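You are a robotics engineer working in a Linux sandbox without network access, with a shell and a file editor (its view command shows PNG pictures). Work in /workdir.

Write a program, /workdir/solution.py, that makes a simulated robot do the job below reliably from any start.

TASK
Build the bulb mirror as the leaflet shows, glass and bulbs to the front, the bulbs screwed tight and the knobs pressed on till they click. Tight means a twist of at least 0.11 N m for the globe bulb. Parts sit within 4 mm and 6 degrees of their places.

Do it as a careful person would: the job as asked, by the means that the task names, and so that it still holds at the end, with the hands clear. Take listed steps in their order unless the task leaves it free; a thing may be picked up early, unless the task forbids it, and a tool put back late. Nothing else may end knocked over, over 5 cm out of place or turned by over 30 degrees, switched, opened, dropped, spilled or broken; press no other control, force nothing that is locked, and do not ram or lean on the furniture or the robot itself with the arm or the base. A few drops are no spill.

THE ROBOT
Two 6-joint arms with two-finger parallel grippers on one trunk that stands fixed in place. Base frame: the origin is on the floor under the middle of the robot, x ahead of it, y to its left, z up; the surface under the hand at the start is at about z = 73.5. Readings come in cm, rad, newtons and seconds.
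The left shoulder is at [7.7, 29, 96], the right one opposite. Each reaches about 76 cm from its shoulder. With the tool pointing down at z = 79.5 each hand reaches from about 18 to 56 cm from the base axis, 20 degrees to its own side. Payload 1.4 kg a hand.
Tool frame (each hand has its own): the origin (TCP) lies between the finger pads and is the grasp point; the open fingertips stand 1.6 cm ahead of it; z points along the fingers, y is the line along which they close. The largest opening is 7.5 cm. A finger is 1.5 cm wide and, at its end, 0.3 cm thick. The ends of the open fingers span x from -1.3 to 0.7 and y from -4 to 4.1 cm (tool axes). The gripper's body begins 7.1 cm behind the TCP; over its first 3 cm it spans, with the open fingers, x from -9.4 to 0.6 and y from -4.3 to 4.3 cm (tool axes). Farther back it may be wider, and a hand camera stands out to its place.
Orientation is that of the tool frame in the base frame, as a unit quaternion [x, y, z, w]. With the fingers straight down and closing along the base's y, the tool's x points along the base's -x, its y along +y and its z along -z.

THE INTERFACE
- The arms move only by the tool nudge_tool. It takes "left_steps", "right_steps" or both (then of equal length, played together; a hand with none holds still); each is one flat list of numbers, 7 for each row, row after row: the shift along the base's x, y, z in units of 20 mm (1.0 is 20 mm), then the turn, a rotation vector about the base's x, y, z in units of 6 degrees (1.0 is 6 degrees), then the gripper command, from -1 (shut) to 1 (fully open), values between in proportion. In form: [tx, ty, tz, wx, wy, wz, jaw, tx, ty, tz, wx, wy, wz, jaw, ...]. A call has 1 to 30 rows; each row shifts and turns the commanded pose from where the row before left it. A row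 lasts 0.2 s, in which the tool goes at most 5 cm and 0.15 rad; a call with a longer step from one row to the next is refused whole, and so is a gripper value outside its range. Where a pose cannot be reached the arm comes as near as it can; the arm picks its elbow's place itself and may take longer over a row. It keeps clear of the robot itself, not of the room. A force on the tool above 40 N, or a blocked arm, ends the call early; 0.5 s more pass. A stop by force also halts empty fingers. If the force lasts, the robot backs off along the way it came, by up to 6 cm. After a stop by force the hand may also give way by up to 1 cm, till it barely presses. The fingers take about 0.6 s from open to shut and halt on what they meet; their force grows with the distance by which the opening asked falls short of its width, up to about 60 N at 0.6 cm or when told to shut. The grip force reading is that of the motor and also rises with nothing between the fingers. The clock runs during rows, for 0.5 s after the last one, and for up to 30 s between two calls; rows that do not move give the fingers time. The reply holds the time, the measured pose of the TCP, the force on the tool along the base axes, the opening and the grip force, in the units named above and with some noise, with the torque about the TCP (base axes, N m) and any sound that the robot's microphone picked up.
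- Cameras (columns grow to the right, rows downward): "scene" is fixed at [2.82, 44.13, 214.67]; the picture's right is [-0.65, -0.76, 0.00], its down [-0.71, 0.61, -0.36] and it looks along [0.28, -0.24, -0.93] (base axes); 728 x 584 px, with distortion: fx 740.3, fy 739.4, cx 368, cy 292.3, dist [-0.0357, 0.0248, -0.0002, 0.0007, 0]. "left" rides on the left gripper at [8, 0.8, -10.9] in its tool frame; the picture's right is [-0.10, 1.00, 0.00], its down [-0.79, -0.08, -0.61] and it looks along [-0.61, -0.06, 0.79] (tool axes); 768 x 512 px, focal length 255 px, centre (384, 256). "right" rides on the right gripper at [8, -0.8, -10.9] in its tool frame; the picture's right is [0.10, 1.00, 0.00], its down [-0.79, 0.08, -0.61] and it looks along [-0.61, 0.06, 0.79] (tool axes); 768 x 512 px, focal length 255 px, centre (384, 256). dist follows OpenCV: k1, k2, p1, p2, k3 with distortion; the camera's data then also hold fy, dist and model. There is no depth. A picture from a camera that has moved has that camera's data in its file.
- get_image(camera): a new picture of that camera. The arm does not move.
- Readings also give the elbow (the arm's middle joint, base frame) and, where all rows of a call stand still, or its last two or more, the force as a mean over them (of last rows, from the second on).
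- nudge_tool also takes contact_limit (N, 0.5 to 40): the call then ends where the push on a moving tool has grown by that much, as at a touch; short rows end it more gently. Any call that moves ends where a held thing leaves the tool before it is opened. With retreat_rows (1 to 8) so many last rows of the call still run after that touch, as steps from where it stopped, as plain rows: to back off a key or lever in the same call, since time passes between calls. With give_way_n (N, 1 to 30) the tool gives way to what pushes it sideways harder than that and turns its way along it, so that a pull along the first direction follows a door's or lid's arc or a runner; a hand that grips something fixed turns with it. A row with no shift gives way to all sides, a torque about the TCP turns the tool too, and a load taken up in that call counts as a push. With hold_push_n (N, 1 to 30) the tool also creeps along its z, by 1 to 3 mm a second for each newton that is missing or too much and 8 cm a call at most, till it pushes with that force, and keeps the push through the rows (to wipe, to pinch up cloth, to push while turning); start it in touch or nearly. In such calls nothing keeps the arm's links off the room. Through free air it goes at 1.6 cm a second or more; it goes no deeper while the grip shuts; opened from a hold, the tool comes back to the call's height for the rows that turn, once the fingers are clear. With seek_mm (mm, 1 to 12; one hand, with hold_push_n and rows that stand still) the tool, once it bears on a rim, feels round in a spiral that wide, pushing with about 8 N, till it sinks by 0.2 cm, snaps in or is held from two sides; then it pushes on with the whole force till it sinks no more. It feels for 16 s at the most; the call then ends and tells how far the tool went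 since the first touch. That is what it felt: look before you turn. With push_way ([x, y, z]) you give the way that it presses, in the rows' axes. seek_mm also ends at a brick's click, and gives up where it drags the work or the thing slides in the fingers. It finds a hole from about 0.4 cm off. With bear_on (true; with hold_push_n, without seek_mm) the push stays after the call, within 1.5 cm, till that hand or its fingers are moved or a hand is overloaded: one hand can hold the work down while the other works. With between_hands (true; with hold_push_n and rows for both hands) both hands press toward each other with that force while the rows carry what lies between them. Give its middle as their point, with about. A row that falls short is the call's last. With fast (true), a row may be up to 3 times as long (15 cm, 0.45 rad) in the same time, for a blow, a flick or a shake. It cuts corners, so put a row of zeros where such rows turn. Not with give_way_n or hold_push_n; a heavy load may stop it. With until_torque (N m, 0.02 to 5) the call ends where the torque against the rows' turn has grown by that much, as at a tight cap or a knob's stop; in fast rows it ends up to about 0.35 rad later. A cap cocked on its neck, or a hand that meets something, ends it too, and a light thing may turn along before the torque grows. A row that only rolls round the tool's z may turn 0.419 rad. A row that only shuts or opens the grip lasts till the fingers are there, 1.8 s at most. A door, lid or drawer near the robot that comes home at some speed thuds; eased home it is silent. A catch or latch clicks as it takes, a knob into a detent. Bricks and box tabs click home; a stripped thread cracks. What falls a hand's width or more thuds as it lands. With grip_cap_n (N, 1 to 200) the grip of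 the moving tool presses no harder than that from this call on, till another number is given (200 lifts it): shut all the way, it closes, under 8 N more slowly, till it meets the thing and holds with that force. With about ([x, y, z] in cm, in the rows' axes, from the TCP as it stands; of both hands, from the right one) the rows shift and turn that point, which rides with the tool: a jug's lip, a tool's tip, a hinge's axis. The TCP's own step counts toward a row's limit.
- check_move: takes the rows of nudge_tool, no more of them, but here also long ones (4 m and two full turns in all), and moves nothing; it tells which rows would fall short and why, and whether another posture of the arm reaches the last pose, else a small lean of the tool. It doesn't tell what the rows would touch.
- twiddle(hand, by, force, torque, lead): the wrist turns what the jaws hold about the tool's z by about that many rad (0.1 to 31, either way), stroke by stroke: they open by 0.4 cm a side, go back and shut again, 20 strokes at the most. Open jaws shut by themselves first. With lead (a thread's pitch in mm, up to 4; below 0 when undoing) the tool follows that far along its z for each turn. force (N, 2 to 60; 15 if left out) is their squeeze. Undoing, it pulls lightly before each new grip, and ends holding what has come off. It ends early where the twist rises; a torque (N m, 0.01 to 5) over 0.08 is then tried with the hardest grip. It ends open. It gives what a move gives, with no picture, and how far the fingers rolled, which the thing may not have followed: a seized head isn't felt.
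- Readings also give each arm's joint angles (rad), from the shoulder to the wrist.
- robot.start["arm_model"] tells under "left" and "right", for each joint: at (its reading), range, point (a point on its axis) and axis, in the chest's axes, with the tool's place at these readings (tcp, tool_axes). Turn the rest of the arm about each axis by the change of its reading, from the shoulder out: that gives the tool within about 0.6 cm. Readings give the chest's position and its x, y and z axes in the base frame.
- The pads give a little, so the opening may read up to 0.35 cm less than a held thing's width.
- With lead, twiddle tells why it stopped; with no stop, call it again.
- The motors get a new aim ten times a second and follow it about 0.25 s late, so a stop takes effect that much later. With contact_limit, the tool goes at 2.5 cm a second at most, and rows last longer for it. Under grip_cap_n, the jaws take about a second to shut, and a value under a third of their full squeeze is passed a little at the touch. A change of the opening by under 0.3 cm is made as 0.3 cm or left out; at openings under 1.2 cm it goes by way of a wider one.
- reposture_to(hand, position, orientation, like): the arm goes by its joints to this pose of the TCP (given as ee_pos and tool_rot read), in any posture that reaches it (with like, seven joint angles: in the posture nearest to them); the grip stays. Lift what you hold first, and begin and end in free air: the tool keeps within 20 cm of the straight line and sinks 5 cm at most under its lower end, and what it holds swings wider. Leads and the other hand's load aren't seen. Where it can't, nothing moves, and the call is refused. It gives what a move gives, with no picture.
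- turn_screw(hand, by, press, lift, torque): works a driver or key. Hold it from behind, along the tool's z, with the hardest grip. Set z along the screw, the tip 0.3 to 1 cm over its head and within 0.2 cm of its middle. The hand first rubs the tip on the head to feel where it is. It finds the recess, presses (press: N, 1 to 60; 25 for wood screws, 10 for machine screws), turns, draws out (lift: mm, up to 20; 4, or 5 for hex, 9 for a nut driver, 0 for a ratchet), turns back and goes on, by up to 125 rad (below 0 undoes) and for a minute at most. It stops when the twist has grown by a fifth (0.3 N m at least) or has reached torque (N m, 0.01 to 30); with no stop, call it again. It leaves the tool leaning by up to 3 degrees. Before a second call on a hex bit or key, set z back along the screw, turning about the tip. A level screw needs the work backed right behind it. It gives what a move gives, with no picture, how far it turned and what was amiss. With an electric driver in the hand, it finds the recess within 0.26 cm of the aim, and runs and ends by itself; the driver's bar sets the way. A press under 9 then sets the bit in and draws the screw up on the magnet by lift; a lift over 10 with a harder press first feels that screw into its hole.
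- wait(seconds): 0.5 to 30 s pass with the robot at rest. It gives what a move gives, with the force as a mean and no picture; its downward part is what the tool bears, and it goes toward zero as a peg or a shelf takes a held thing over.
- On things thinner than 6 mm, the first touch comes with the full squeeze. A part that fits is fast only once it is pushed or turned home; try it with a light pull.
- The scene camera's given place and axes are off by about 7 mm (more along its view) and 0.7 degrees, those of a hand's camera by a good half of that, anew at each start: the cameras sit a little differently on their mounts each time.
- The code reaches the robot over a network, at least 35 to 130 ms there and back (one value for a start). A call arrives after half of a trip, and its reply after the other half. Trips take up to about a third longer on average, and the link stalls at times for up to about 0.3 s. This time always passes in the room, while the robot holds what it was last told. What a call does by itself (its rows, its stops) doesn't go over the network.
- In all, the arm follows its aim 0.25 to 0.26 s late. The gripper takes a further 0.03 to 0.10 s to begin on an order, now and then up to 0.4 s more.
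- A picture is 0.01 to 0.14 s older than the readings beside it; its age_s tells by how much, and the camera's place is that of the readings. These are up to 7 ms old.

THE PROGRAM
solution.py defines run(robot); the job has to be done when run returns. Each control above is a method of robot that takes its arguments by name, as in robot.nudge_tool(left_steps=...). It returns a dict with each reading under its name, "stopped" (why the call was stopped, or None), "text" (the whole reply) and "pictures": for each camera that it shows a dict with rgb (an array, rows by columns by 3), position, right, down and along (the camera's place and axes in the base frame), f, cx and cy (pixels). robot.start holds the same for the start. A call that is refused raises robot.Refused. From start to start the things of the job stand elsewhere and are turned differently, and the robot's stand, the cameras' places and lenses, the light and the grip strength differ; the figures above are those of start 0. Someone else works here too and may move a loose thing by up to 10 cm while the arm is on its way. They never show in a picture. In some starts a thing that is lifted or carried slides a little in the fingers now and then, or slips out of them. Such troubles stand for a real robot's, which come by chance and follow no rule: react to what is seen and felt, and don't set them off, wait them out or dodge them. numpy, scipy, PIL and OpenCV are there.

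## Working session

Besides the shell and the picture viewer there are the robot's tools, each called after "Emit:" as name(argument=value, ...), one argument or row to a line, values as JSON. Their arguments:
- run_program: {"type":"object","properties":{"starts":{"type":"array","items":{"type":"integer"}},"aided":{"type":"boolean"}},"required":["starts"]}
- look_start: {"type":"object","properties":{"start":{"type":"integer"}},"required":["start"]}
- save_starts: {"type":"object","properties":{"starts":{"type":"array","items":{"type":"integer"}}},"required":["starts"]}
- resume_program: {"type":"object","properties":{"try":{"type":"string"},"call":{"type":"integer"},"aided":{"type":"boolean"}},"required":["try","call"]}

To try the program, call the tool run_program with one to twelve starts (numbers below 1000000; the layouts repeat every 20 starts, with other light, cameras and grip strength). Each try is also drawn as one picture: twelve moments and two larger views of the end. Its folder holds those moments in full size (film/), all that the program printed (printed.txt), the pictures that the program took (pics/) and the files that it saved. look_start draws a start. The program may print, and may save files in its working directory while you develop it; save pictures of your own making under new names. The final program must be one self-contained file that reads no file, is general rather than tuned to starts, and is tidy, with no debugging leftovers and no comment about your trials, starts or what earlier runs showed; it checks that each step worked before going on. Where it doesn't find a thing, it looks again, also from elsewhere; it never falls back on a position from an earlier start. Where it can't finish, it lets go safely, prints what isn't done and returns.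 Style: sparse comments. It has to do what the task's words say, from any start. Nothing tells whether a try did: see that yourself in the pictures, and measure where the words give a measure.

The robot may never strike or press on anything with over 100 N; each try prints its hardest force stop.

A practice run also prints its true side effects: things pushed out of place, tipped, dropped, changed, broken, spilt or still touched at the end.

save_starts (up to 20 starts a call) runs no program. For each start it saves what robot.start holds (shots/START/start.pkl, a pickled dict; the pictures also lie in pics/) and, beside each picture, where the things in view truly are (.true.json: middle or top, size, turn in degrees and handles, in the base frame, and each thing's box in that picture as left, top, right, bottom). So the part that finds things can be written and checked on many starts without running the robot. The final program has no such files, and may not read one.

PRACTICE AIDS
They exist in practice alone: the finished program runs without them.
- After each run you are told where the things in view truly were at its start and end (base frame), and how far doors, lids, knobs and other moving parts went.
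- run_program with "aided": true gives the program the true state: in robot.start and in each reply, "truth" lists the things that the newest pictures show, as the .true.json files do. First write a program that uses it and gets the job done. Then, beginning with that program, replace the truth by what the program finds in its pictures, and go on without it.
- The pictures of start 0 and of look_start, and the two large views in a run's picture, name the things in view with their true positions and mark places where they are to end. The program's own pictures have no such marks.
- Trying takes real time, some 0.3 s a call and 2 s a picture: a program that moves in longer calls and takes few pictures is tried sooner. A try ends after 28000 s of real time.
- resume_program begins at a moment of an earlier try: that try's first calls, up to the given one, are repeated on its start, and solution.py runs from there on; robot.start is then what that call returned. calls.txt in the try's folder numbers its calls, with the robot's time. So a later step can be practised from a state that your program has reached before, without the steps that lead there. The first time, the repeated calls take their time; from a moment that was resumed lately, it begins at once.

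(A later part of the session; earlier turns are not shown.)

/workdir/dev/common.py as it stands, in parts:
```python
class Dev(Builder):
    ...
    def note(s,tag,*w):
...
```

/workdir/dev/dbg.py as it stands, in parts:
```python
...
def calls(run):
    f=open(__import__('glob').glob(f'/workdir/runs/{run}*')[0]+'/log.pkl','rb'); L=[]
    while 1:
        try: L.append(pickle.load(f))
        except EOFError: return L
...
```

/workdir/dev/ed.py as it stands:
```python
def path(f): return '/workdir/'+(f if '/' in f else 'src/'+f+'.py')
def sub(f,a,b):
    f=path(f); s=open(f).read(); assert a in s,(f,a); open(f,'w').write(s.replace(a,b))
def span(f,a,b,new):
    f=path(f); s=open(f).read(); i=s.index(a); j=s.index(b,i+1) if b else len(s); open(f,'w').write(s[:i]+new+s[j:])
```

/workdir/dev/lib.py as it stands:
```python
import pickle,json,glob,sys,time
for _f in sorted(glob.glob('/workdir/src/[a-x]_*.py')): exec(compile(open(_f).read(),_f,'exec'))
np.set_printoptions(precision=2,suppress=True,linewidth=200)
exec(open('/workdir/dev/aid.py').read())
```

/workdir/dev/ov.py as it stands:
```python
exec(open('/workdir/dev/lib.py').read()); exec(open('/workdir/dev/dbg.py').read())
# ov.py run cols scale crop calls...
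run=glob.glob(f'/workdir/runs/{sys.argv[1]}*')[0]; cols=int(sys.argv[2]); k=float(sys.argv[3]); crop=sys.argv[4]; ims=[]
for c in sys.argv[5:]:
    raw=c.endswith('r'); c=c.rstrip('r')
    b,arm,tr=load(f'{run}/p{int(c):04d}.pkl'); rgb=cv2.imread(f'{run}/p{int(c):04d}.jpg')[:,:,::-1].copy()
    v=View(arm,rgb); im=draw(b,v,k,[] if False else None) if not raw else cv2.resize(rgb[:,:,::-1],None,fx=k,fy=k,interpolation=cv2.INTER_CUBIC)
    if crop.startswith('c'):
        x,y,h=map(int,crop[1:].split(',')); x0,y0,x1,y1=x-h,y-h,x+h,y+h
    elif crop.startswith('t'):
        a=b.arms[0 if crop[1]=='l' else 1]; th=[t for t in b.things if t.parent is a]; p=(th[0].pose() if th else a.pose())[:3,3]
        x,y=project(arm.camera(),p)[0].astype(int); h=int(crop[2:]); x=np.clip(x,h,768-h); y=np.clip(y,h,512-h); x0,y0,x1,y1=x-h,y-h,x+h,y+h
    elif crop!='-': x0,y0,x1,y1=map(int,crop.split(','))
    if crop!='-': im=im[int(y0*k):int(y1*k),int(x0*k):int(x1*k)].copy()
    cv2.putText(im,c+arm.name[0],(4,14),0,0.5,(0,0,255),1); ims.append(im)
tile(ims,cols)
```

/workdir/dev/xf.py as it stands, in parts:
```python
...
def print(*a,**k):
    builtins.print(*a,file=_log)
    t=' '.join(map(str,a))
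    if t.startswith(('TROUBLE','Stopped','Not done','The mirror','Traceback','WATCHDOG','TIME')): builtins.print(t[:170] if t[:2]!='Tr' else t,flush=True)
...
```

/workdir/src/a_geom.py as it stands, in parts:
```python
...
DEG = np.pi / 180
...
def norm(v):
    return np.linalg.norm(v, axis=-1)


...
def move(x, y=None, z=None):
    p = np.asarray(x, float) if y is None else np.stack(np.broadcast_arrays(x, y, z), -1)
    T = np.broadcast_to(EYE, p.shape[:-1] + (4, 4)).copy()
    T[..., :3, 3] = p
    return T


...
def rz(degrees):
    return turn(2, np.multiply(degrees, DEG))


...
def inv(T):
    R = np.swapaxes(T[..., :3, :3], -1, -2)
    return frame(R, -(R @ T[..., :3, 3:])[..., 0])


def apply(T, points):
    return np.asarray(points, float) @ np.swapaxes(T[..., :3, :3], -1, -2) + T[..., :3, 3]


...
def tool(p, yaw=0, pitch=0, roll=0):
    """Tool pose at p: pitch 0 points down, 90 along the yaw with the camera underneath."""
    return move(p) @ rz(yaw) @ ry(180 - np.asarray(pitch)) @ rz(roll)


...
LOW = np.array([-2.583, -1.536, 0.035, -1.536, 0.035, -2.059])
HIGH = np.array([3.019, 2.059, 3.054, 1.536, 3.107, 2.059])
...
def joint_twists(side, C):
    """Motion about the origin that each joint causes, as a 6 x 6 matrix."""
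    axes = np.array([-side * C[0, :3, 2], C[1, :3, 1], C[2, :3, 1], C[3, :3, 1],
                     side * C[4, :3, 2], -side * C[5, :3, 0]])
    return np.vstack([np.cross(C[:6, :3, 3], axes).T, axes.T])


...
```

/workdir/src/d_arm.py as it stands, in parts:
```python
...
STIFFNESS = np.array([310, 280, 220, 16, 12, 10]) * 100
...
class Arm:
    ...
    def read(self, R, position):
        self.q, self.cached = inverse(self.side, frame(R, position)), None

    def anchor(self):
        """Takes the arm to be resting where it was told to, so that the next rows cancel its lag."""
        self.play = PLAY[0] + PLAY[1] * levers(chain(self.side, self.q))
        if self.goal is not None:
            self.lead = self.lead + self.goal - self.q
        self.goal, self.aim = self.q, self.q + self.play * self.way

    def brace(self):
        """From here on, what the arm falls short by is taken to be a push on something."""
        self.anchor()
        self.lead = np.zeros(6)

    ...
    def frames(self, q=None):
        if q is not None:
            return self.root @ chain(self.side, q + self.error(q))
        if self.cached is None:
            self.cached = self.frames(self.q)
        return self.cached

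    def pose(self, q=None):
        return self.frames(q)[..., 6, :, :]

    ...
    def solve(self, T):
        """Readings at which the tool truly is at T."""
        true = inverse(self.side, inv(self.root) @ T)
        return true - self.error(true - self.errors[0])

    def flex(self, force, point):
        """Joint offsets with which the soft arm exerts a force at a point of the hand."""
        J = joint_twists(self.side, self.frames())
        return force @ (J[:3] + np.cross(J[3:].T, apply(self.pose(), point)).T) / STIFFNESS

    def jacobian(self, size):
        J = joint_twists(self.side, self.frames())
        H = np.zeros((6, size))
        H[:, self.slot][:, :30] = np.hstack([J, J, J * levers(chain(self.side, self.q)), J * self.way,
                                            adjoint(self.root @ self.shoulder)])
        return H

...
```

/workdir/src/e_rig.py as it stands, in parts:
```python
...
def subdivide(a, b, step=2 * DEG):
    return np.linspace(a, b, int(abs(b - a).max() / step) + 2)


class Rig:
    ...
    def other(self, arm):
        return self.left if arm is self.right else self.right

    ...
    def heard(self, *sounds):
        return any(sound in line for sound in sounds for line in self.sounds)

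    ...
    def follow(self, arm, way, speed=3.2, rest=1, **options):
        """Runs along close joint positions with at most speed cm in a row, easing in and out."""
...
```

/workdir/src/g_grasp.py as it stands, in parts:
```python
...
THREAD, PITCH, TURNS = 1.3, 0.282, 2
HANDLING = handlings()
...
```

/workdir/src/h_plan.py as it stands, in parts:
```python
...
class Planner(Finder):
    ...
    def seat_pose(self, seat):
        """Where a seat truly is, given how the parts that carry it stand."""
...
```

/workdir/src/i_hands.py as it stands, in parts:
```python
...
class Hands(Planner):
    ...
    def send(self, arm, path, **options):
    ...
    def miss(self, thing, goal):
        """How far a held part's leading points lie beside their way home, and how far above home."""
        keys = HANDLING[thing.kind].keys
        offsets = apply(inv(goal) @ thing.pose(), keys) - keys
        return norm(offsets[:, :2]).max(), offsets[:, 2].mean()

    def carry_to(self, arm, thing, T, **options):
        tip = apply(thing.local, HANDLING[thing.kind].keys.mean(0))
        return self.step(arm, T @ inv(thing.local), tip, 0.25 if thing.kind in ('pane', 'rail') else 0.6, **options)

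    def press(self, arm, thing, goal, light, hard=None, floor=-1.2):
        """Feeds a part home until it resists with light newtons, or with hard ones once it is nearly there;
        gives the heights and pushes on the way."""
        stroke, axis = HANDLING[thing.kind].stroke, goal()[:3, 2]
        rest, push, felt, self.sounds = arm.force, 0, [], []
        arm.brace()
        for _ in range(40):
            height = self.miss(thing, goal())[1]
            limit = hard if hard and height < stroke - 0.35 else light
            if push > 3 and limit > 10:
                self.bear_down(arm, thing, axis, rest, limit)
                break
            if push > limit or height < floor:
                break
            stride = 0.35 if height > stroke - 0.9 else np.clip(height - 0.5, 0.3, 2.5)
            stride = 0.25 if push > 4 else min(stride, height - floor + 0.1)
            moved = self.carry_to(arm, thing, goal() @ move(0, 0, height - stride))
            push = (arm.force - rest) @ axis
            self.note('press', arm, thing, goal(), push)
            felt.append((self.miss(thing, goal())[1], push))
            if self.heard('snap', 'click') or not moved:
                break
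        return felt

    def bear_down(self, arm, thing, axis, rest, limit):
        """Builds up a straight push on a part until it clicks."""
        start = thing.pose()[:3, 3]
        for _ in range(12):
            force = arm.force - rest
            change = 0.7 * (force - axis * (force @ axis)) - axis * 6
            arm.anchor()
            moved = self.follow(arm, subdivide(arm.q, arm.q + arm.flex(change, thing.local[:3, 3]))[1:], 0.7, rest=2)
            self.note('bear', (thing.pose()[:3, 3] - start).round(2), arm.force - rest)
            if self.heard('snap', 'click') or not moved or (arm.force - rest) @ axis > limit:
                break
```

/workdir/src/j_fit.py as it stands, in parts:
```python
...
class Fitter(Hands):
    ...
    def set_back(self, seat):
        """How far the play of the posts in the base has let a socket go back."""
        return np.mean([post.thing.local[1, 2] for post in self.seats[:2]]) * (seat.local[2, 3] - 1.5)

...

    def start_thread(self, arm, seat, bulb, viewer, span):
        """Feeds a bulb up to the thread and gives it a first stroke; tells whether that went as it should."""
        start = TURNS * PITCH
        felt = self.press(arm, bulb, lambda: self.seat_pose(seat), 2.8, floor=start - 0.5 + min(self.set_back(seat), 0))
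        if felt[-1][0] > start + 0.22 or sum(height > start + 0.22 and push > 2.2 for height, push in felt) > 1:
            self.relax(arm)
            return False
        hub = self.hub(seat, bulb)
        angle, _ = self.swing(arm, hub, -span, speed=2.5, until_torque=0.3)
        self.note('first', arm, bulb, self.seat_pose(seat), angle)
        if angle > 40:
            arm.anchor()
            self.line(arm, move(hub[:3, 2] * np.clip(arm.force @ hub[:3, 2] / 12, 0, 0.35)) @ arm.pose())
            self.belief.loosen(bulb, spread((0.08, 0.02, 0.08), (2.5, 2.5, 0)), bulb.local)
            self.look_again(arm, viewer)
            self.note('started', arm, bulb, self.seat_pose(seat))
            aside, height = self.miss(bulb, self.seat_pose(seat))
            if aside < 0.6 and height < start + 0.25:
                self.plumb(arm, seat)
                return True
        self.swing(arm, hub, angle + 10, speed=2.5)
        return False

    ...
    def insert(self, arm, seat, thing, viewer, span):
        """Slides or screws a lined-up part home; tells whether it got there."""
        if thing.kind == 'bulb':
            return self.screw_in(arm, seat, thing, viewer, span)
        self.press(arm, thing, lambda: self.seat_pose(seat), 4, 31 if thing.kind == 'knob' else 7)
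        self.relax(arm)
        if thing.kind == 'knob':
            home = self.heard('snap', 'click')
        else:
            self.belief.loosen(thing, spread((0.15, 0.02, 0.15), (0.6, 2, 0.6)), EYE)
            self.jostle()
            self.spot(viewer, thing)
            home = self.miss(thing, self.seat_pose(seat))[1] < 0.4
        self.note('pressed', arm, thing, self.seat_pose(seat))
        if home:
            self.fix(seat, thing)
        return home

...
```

```bash
cd /workdir; cat > dev/t.py <<'E'
exec(open('/workdir/dev/ed.py').read())
span('i_hands','    def press(self','    def bear_down','''    def press(self, arm, thing, goal):
        """Feeds a part home, wriggling it where it catches."""
        stroke, axis = HANDLING[thing.kind].stroke, goal[:3, 2]
        rest, wriggles, self.sounds = arm.force, 0, []
        arm.brace()
        for _ in range(40):
            height = self.miss(thing, goal)[1]
            stride = 0.35 if height > stroke - 0.9 else np.clip(height - 0.5, 0.3, 2.5)
            moved = self.carry_to(arm, thing, goal @ move(0, 0, height - stride))
            left, push = self.miss(thing, goal)[1], min(arm.force @ axis + 1, (arm.force - rest) @ axis)
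            self.note('press', arm, thing, goal, push)
            if self.heard('snap', 'click') or not moved or left < -1.0:
                return
            if push > 4.5 or push > 1.2 and height - left < 0.3 * stride:
                if thing.kind == 'knob' and left < 0.6:
                    return self.bear_down(arm, thing, axis, rest, 31)
                self.wriggle(arm, thing, goal)
                self.note('wriggled', arm, thing, goal)
                wriggles += 1
                if left < 0.3 or wriggles > 4:
                    return

    def wriggle(self, arm, thing, goal):
        """Bears straight on a part, where it stands highest, and stirs its leading points one after the other."""
        keys = apply(thing.local, HANDLING[thing.kind].keys)
        middle, heights = keys.mean(0), apply(inv(goal) @ arm.pose(), keys)[:, 2]
        bearing = arm.flex(-5 * goal[:3, 2], middle + (keys[heights.argmax()] - middle) * min(np.ptp(heights), 0.6))
        stirs = [arm.flex((goal @ rz(60 * k))[:3, 0] * min(0.5 + 0.4 * k, 3, 30 / norm(keys[0])),
                          0.3 * middle + 0.7 * keys[k // 7 % len(keys)]) for k in range(14)]
        arm.anchor()
        upright = arm.solve(goal @ move(0, 0, self.miss(thing, goal)[1]) @ inv(thing.local))
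        self.send(arm, upright + arm.strain() + bearing + np.vstack([np.zeros((2, 6)), stirs, np.zeros((2, 6))]))
        arm.anchor()
        self.follow(arm, subdivide(arm.q, arm.q + 0.8 * arm.strain())[1:], 1.0)
        arm.brace()

''')
sub('d_arm','''    def jacobian(self, size):''','''    def strain(self):
        """Joint offsets that take away the force and torque on the tool."""
        return self.flex(self.force, (0, 0, 0)) + 100 * self.torque @ joint_twists(self.side, self.frames())[3:] / STIFFNESS

    def jacobian(self, size):''')
sub('j_fit','''        self.press(arm, thing, lambda: self.seat_pose(seat), 4, 31 if thing.kind == 'knob' else 7)
''','''        self.press(arm, thing, self.seat_pose(seat))
''')
sub('j_fit','''        start = TURNS * PITCH
        felt = self.press(arm, bulb, lambda: self.seat_pose(seat), 2.8, floor=start - 0.5 + min(self.set_back(seat), 0))
''','''        start = TURNS * PITCH
        felt = self.feed(arm, bulb, self.seat_pose(seat), start - 0.5 + min(self.set_back(seat), 0))
''')
sub('j_fit','''    def start_thread(self''','''    def feed(self, arm, bulb, goal, floor):
        """Moves a bulb into its socket until it resists; gives the heights and pushes on the way."""
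        rest, felt = arm.force, []
        arm.brace()
        for _ in range(12):
            height = self.miss(bulb, goal)[1]
            moved = self.carry_to(arm, bulb, goal @ move(0, 0, max(height - 0.35, floor - 0.1)))
            felt.append((self.miss(bulb, goal)[1], (arm.force - rest) @ goal[:3, 2]))
            self.note('press', arm, bulb, goal, felt[-1][1])
            if not moved or felt[-1][0] < floor or felt[-1][1] > 2.8:
                break
        return felt

    def start_thread(self''')
E
python dev/t.py; grep -n "press(" src/*.py; for r in 65 70; do echo == $r; grep -n TROUBLE runs/028_start$r/log.txt | cut -c1-200; done; grep -B32 -m1 "TROUBLE.*Blocked" runs/028_start65/log.txt | cut -c1-150;  grep -B22 -m1 "TROUBLE.*Blocked" runs/028_start70/log.txt | cut -c1-150
```

```text
src/i_hands.py:336:    def press(self, arm, thing, goal):
src/j_fit.py:234:        self.press(arm, thing, self.seat_pose(seat))
src/k_build.py:25:                with suppress(Blocked):
== 65
387:TROUBLE 485 Blocked("a move lies out of the right arm's reach") trace < screw_in < insert < fit < fill < <lambda>
401:TROUBLE 506 Blocked('the right arm found no way') go < travel < line_up < fit < fill < <lambda>
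413:TROUBLE 523 Blocked('the right arm found no way') go < travel < line_up < fit < fill < <lambda>
420:TROUBLE 532 Blocked('the right arm found no way') go < travel < line_up < fit < fill < <lambda>
433:TROUBLE 548 Blocked('the right arm found no way') go < travel < line_up < fit < fill < <lambda>
440:TROUBLE 557 Blocked('the right arm found no way') go < travel < line_up < fit < fill < <lambda>
447:TROUBLE 566 Blocked('the right arm found no way') go < travel < line_up < fit < fill < <lambda>
526:TROUBLE 695 Lost('the bulb is not where it was') clasp < screw_in < insert < fit < fill < <lambda>
542:TROUBLE 728 Failed('the bulb cannot be found') recover
== 70
49:TROUBLE 86 Lost('the post is not where it was') close_in < seize < pick < fetch < fill < <lambda>
395:TROUBLE 521 Blocked("a move lies out of the right arm's reach") trace < swing < screw_in < insert < fit < fill < <lambda>
407:TROUBLE 538 Lost('the bulb has slipped from the fingers') send < follow < go < park < make_way < travel < show < fit < fill < <lambda>
421:TROUBLE 563 Failed('the bulb cannot be found') recover
437:TROUBLE 587 Lost('the base is not where it was') line_up < fit < fill < <lambda>
near 448 d [-0.19  0.21  1.43] [ 0.4  0.1 -1. ] sd [0.5 0.8 0.4] F [-3.31 -2.11 -0.19] gap 3.83
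near 449 d [0.1  0.13 1.57] [ 0.1 -0.4 -0.3] sd [0.5 0.8 0.4] F [-1.01 -0.2  -0.39] gap 3.83
near 450 d [ 0.14 -0.26  1.35] [ 0.  -0.   0.4] sd [0.6 0.8 0.5] F [-2.16 -0.41 -0.03] gap 3.83
checkpoint lined up 450 t 825.1
press 451 d [-0.23  0.13  1.31] [ 0.2  0.3 -0. ] sd [0.6 0.9 0.5] F [-1.73 -1.41  0.49] gap 3.83 0.5
press 452 d [-0.29  0.56  0.96] [ 0.3  0.2 -0.2] sd [0.6 0.9 0.5] F [3.36 1.21 0.38] gap 3.83 0.4
press 453 d [ 0.24 -0.21  0.82] [ 1.4 -0.3  0.2] sd [0.6 0.9 0.5] F [0.15 2.4  3.04] gap 3.83 3.1
  look 456 r fr0.34/1/2 bu0.59/1/4 ba0.64/2/2 kn0.76/1/1 po0.67/1/1 pa0.80/1/1 po0.47/1/2 ra0.64/4/1
  look 460 l ra0.65/1/1 fi0.70/1/1 bu0.75/2/9 ba0.87/0/1 kn0.87/1/0 po0.39/0/0 pa0.50/1/0 po0.55/0/0 bu0.73/1/0 bu0.59/0/0
cap 0.5 0.2 [ 19.16   2.93 -53.92]
  look 462 l ra0.65/0/0 ba0.87/0/0 po0.56/0/0 po0.38/1/0 kn0.89/1/0 pa0.59/1/0 fi0.71/0/0 bu0.80/0/6 bu0.60/0/0 bu0.76/0/0
cap 0.71 0.3 [ 18.64   0.89 -54.17]
  look 464 l ra0.64/1/0 ba0.87/0/0 po0.51/0/0 po0.40/0/0 kn0.89/0/0 pa0.56/0/0 fi0.69/1/0 bu0.66/1/3 bu0.58/0/0 bu0.70/0/0
cap 0.61 0.2 [ 18.62   0.78 -54.18]
  look 467 r ra0.66/2/1 ba0.49/1/1 kn0.78/1/1 po0.64/1/0 bu0.75/1/4 pa0.68/1/1 fr0.28/1/1 po0.47/1/0
  look 470 l ra0.64/1/1 po0.58/2/1 kn0.86/1/1 ba0.61/2/1 po0.56/0/0 bu0.67/0/1 bu0.54/0/0 bu0.47/0/0
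seen 470 d [-0.05  0.03  2.45] [ 0.1  0.2 -0.9] sd [0.7 0.3 0.3] F [-1.87 -1.91  0.31] gap 3.83
  look 472 r ra0.69/1/1 ba0.51/2/1 po0.69/1/0 kn0.68/1/0 po0.40/1/0 fr0.28/1/1 pa0.70/1/1 bu0.72/0/4
  look 473 l ra0.68/0/0 ba0.65/1/0 po0.60/0/0 po0.56/0/0 kn0.81/1/0 bu0.72/2/1 bu0.46/0/0 bu0.56/0/0
near 474 d [ 0.05 -0.02  1.67] [0.2 0.1 0.3] sd [0.6 0.4 0.3] F [ 0.6  -1.2   0.38] gap 3.83
checkpoint lined up 474 t 874.3
press 475 d [0.01 0.07 1.22] [0.3 0.1 0.3] sd [0.6 0.5 0.4] F [-3.11 -1.71  0.27] gap 3.83 -0.1
press 476 d [-0.29  0.15  0.97] [ 0.5 -0.1  0. ] sd [0.7 0.5 0.4] F [ 2.91 -0.39  1.1 ] gap 3.83 0.7
press 477 d [0.03 0.11 0.5 ] [ 0.2 -0.3 -0.3] sd [0.7 0.7 0.5] F [-5.68 -1.82  0.23] gap 3.83 -0.1
press 478 d [0.13 0.15 0.35] [-0.1  0.4  0.9] sd [0.8 0.7 0.5] F [-4.25  0.37  5.34] gap 3.83 5.0
first 479 d [-0.05  0.03  0.26] [  -0.7   -0.3 -119.3] sd [0.9 1.1 0.7] F [2.34 1.89 6.45] gap 3.83 120.2
  look 481 r bu0.69/2/4 ba0.55/0/3 po0.39/1/2 ra0.59/1/3
  look 482 l ba0.64/0/1 ra0.70/2/1 po0.57/1/0 po0.56/0/0 bu0.75/2/2
started 482 d [0.01 0.04 0.5 ] [  -0.4    1.  -129.2] sd [1.6 1.  0.3] F [-1.11 -1.5  -0.88] gap 3.83
  look 484 r ba0.57/1/2 po0.36/1/2 ra0.60/0/3 bu0.85/1/7
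  look 485 l ra0.69/0/0 ba0.63/1/1 po0.57/1/1 po0.52/0/0 bu0.71/2/1
released 485 d [0.04 0.01 0.5 ] [ 0.3  0.3 -0. ] sd [0.7 0.3 0.3] F [ 0.65 -0.1  -0.76] gap 5.02 0.5
TROUBLE 485 Blocked("a move lies out of the right arm's reach") trace < screw_in < insert < fit < fill < <lambda>
  look 496 l ra0.69/1/0 fi0.58/0/0 bu0.69/1/3
cap 0.43 0.3 [ 18.26  -0.14 -54.31]
  look 499 r ba0.55/3/1 po0.57/3/1 kn0.67/2/1 ra0.71/2/1 bu0.82/1/3 pa0.74/1/1
  look 502 l po0.43/1/3 fr0.79/1/1 ba0.62/2/1 pa0.30/0/1 bu0.71/2/2
seen 502 d [ 0.01 -0.06  2.66] [0.  0.1 0.2] sd [0.4 0.7 0.3] F [1.48 0.9  0.93] gap 3.84
  look 504 r ba0.36/1/1 po0.63/1/1 ra0.74/2/1 kn0.74/1/1 bu0.67/0/3 pa0.79/1/1
  look 505 l po0.40/1/1 ba0.70/1/0 fr0.82/1/1 pa0.33/0/1 bu0.57/1/1
near 506 d [-0.03 -0.1   1.59] [-0.2 -0.2 -0.4] sd [0.5 0.6 0.3] F [3.16 0.49 2.07] gap 3.84
checkpoint lined up 506 t 893.0
press 507 d [-0.01  0.16  1.23] [ 0.2 -0.   0.2] sd [0.6 0.8 0.4] F [-0.02 -0.8   0.7 ] gap 3.84 -1.4
press 508 d [-0.02 -0.03  0.96] [ 0.3 -0.1 -0.1] sd [0.6 0.8 0.4] F [2.57 0.49 1.46] gap 3.84 -0.6
press 509 d [-0.04  0.06  0.56] [ 0.1 -0.1 -0.1] sd [0.6 0.8 0.4] F [3.34 0.59 2.97] gap 3.84 0.9
press 510 d [0.03 0.1  0.5 ] [ 0.1 -0.2  0.2] sd [0.6 0.8 0.5] F [2.71 0.99 4.26] gap 3.84 2.2
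press 511 d [0.08 0.09 0.35] [ 0.5 -0.7  1.2] sd [0.7 0.8 0.5] F [-2.41  2.    5.05] gap 3.84 3.0
first 512 d [0.2  0.1  0.18] [  0.5   0.1 -58.1] sd [0.9 1.  0.6] F [1.59 3.18 9.64] gap 3.84 59.3
  look 514 r bu0.69/0/3 ba0.55/1/4 fr0.69/0/2 kn0.59/3/1 pa0.83/3/3 po0.08/1/1 po0.18/4/2 kn0.90/2/3 ra0.11/1/1
  look 515 l fr0.73/1/1 ba0.64/3/1 po0.16/0/3 pa0.08/1/1 bu0.48/6/3
started 515 d [ 0.29  0.41 -0.41] [ -2.9  -2.  -59. ] sd [2.  2.  0.7] F [-1.49  1.64  3.56] gap 3.84
plumb -0.36
  look 518 r fr0.63/1/2 ba0.64/2/3 pa0.83/3/3 kn0.69/2/1 po0.49/3/1 kn0.94/1/2 po0.17/1/2 ra0.08/1/1 bu0.59/2/7
  look 519 l fr0.77/0/1 ba0.68/2/1 po0.16/0/2 pa0.23/1/1 bu0.60/4/2
released 519 d [-0.02  0.52  0.14] [-7.6  0.1  0.3] sd [0.4 0.6 0.3] F [0.09 1.54 0.49] gap 5.06 5.2
TROUBLE 521 Blocked("a move lies out of the right arm's reach") trace < swing < screw_in < insert < fit < fill < <lambda>
```

```bash
cd /workdir; cat > dev/t2.py <<'E'
exec(open('/workdir/dev/lib.py').read()); exec(open('/workdir/dev/dbg.py').read())
print(LOW/DEG,HIGH/DEG)
for run,lo,hi in (('028_start65',474,486),('028_start70',506,522)):
    for n,name,a,r in calls(run):
        if lo<=n<=hi and name!='get_image': print(n,np.round(np.delete(r['right_joint angles'],2)/DEG,1),r['right_ee_pos'],r['right_force'],r['right_torque'],(r['stopped'] or '')[:40])
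E
python dev/t2.py; sed -n 95,201p src/a_geom.py; grep -E "^(SEAT|STAND|shove|truly|left)" runs/028_start70/log.txt | cut -c1-120| tail -22;  python dev/ov.py 028_start70 2 1 - 505 515 514 519
```

```text
[-147.99  -88.01    2.01  -88.01    2.01 -117.97] [172.98 117.97 174.98  88.01 178.02 117.97]
474 [ 61.3  75.3  46.4  49.4 166.   30.5] [43.59, 6.27, 80.87] [-0.5, -0.5, -1.2] [0.01, -0.03, 0.02] 
475 [ 60.9  74.9  47.4  46.9 166.   28.6] [44.04, 6.21, 80.95] [0.4, 3.1, -1.7] [0.01, 0.03, 0.02] 
476 [ 60.7  76.1  44.6  48.1 166.1  28.4] [44.34, 6.46, 81.03] [-1.7, -2.6, -0.4] [0.04, 0.02, 0.0] 
477 [ 60.1  74.6  47.6  45.  165.3  27.1] [44.72, 6.1, 80.96] [1.0, 5.6, -1.8] [-0.04, 0.01, -0.02] 
478 [ 60.   73.4  50.4  41.  165.2  23.4] [44.85, 5.98, 80.99] [-4.3, 5.3, 0.4] [0.03, 0.0, -0.11] 
479 [ 52.1  57.8 121.4 -79.6 133.6  79.1] [44.91, 6.46, 81.11] [-6.8, -0.9, 1.9] [-0.05, 0.15, -0.22] 
480 [ 52.5  57.7 121.5 -79.7 134.   79.1] [44.72, 6.54, 81.17] [1.1, 0.9, -1.5] [-0.04, 0.06, 0.11] 
483 [ 52.5  57.7 121.5 -79.9 135.1  79.1] [44.82, 6.29, 81.26] [0.6, -0.8, -0.1] [0.01, 0.04, 0.03] 
486 [ 57.4  55.5 128.6 -83.9 139.7  79.9] [40.74, 5.94, 81.56] [0.8, 0.7, -1.4] [-0.01, 0.03, 0.03] 
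506 [ 67.9  77.7  55.5   1.3 171.3 -30.6] [41.33, 12.44, 81.15] [-2.0, -3.2, 0.5] [-0.01, 0.01, -0.06] 
507 [ 67.6  77.3  57.4  -5.7 171.4 -36.4] [41.72, 12.46, 81.55] [-0.7, 0.0, -0.8] [-0.02, 0.0, 0.01] 
508 [ 67.3  77.9  57.1  -7.3 171.2 -37.4] [41.99, 12.46, 81.26] [-1.4, -2.6, 0.5] [-0.03, -0.03, -0.05] 
509 [ 67.   78.1  56.3  -7.4 170.8 -38.2] [42.39, 12.49, 81.36] [-2.9, -3.4, 0.6] [0.06, -0.01, -0.03] 
510 [ 66.8  78.2  56.3  -7.8 170.8 -38.8] [42.45, 12.42, 81.4] [-4.2, -2.8, 1.0] [0.01, 0.02, 0.05] 
511 [ 66.7  78.9  56.1 -10.9 171.6 -42.2] [42.61, 12.36, 81.4] [-5.1, 2.3, 2.0] [0.0, 0.17, -0.02] 
512 [ 63.5  56.4  84.3 -11.3 151.   19.1] [42.67, 12.53, 81.65] [-9.6, -1.8, 3.2] [-0.02, 0.0, -0.01] 
513 [ 63.6  56.1  85.  -11.6 151.   20. ] [42.5, 12.52, 81.59] [-3.7, 1.4, 1.4] [-0.06, -0.03, -0.02] 
516 [ 63.5  56.6  83.8 -10.3 151.2  19.3] [42.7, 12.46, 81.53] [-11.6, -5.0, 5.5] [0.07, 0.0, -0.01] 
517 [ 63.1  56.9  83.8 -10.8 151.1  19.3] [43.02, 12.27, 81.38] [-0.6, -0.1, 1.5] [-0.03, 0.0, -0.02] 
520 [ 63.7  56.6  83.7 -10.7 150.9  21. ] [42.56, 12.92, 81.59] [1.5, 1.3, -1.5] [0.01, -0.02, 0.01] 
521 [ 63.7  56.4  83.8 -10.3 150.8  21.2] [42.5, 12.89, 81.59] [2.9, 3.0, 0.0] [-0.06, -0.06, 0.06] 
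522 [ 63.7  56.4  84.  -10.7 150.8  21.2] [42.52, 12.87, 81.58] [2.5, 1.0, 0.8] [-0.05, 0.0, 0.01] 
    return frame(half @ half, half @ d[:3])


def log6(T):
    return np.r_[T[:3, 3], Rotation.from_matrix(T[:3, :3]).as_rotvec()]


def difference(T, T0):
    """Shift and turn, in the base's axes, that take T0 to T."""
    return np.r_[T[:3, 3] - T0[:3, 3], Rotation.from_matrix(T[:3, :3] @ T0[:3, :3].T).as_rotvec()]


def adjoint(T):
    R = T[:3, :3]
    return np.block([[R, np.cross(T[:3, 3], R.T).T], [np.zeros((3, 3)), R]])


def spread(shift, degrees):
    return np.r_[np.broadcast_to(shift, 3), np.broadcast_to(degrees, 3) * DEG]


def heading(v):
    return np.arctan2(v[..., 1], v[..., 0]) / DEG


def level(T):
    return move(*T[:2, 3], TABLE) @ rz(heading(T[:3, 0]))


def planar(T):
    """Place and heading on the table, scaled so that equal errors matter about equally."""
    return np.stack([T[..., 0, 3], T[..., 1, 3], heading(T[..., :3, 0]) / 3.5], -1)


def wrap(degrees, period=360):
    return (degrees + period / 2) % period - period / 2


def grid(*axes):
    return [a.ravel() for a in np.meshgrid(*[np.asarray(a, float) for a in axes], indexing='ij')]


def tool(p, yaw=0, pitch=0, roll=0):
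    """Tool pose at p: pitch 0 points down, 90 along the yaw with the camera underneath."""
    return move(p) @ rz(yaw) @ ry(180 - np.asarray(pitch)) @ rz(roll)


# ---------------------------------------------------------------- arm kinematics

LOW = np.array([-2.583, -1.536, 0.035, -1.536, 0.035, -2.059])
HIGH = np.array([3.019, 2.059, 3.054, 1.536, 3.107, 2.059])
UPPER, FORE, FORE_BEND = 26.4, np.hypot(24.5, 6), np.arctan2(6, 24.5)
FLANGE = move(16.63, 0, -4.4) @ ry(90)
LINKS = [move(2, 0, 0), move(0, 0, UPPER), move(24.5, 0, 6), move(7.4, 0, 0)]


def chain(side, q):
    """Frames of the six joints and of the tool."""
    C = [move(6, 30 * side, 96) @ turn(2, -side * q[..., 0])]
    C.append(C[-1] @ LINKS[0] @ turn(1, q[..., 1]))
    C.append(C[-1] @ LINKS[1] @ turn(1, q[..., 2] - np.pi / 2))
    C.append(C[-1] @ LINKS[2] @ turn(1, q[..., 3]))
    C.append(C[-1] @ LINKS[3] @ turn(2, side * (q[..., 4] - np.pi / 2)))
    C.append(C[-1] @ turn(0, -side * q[..., 5]))
    return np.stack(C + [C[-1] @ FLANGE], -3)


def forward(side, q):
    return chain(side, q)[..., 6, :, :]


def inverse(side, T):
    """Joint angles for tool poses; NaN where the arm is too short."""
    W = T @ inv(FLANGE)
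    w = W[..., :3, 3] - (6, 30 * side, 96)
    azimuth = np.arctan2(w[..., 1], w[..., 0])
    M = turn(2, -azimuth) @ W
    dip = np.arctan2(-M[..., 2, 0], M[..., 0, 0])
    x = np.hypot(w[..., 0], w[..., 1]) - 2 - 7.4 * np.cos(dip)
    z = w[..., 2] + 7.4 * np.sin(dip)
    d = np.hypot(x, z)
    with np.errstate(invalid='ignore', divide='ignore'):
        q2 = np.pi / 2 - np.arctan2(z, x) - np.arccos((UPPER ** 2 + d * d - FORE ** 2) / (2 * UPPER * d))
        q3 = np.pi - np.arccos((UPPER ** 2 + FORE ** 2 - d * d) / (2 * UPPER * FORE)) + FORE_BEND
        q4 = wrap(dip - q2 - q3 + np.pi / 2, 2 * np.pi)
    q5 = side * np.arcsin(np.clip(M[..., 1, 0], -1, 1)) + np.pi / 2
    return np.stack([-side * azimuth, q2, q3, q4, q5, -side * np.arctan2(-M[..., 1, 2], M[..., 1, 1])], -1)


def joint_room(q):
    """Degrees to the nearest joint limit or to a straight elbow."""
    room = np.minimum(q - LOW, HIGH - q).min(-1)
    return np.nan_to_num(np.minimum(room, (q[..., 2] - 0.55) / 2), nan=-9) / DEG


def joint_twists(side, C):
    """Motion about the origin that each joint causes, as a 6 x 6 matrix."""
    axes = np.array([-side * C[0, :3, 2], C[1, :3, 1], C[2, :3, 1], C[3, :3, 1],
                     side * C[4, :3, 2], -side * C[5, :3, 0]])
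    return np.vstack([np.cross(C[:6, :3, 3], axes).T, axes.T])


def levers(C):
    """Level distances from the shoulder, elbow and wrist to the hand, on which gravity pulls."""
    hand = C[..., 5, :3, 3] + 5 * C[..., 5, :3, 0]
    reach = ((hand[..., None, :] - C[..., :6, :3, 3]) * C[..., :1, :3, 0]).sum(-1)
    return (reach - (0, 30, 25, 7, 0, 0)) * (0, 1, 1, 1, 0, 0)
SEAT 0 post left
SEAT 0 post left
left 180 d [ 0.03 -0.03  0.09] [ 0.6 -0.2 -0.1] sd [0.3 0.4 0.3] F [ 0.51  0.6  -2.2 ] gap 4.58 0.0
SEAT 1 post left
left 232 d [-0.04  0.   -0.04] [ 0.1  0.1 -0.2] sd [0.3 0.4 0.2] F [-0.64  1.72 -1.79] gap 4.54 0.0
SEAT 2 pane right
left 273 d [-0.03  0.1  -0.01] [ 0.2 -0.   0.1] sd [0.4 0.7 1.8] F [-1.1  -0.11  0.2 ] gap 1.34 0.0
STAND [47.06  1.02] 1.6230573375121506e-14 11
shove left [ 3.2 -6. ] 2 15
truly [ 46.91   0.97 -89.65]
SEAT 3 rail left
left 330 d [ 0.02 -0.    0.02] [-0.2  0.1  0.2] sd [0.3 0.7 0.4] F [ 0.1  1.1 -1.3] gap 4.54 0.0
SEAT 4 finial right
left 363 d [0.07 0.03 0.01] [0.  0.1 0.1] sd [0.3 0.4 0.5] F [ 1.4   0.09 -1.4 ] gap 2.94 0.0
SEAT 5 finial left
left 398 d [-0.01  0.05  0.02] [-0.2  0.1  0.4] sd [0.3 0.3 1.3] F [-0.02 -3.   -0.2 ] gap 2.91 0.0
SEAT 6 knob left
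left 429 d [ 0.08 -0.05  0.04] [0.3 0.1 0. ] sd [0.3 0.4 0.2] F [ 0.11  1.6  -1.8 ] gap 3.39 0.0
SEAT 7 knob right
left 479 d [-0.03  0.03  0.06] [-0.1 -0.2 -0. ] sd [0.3 0.3 1.2] F [-1.18  0.93 -0.5 ] gap 3.36 0.0
SEAT 8 bulb right
SEAT 8 bulb right
```

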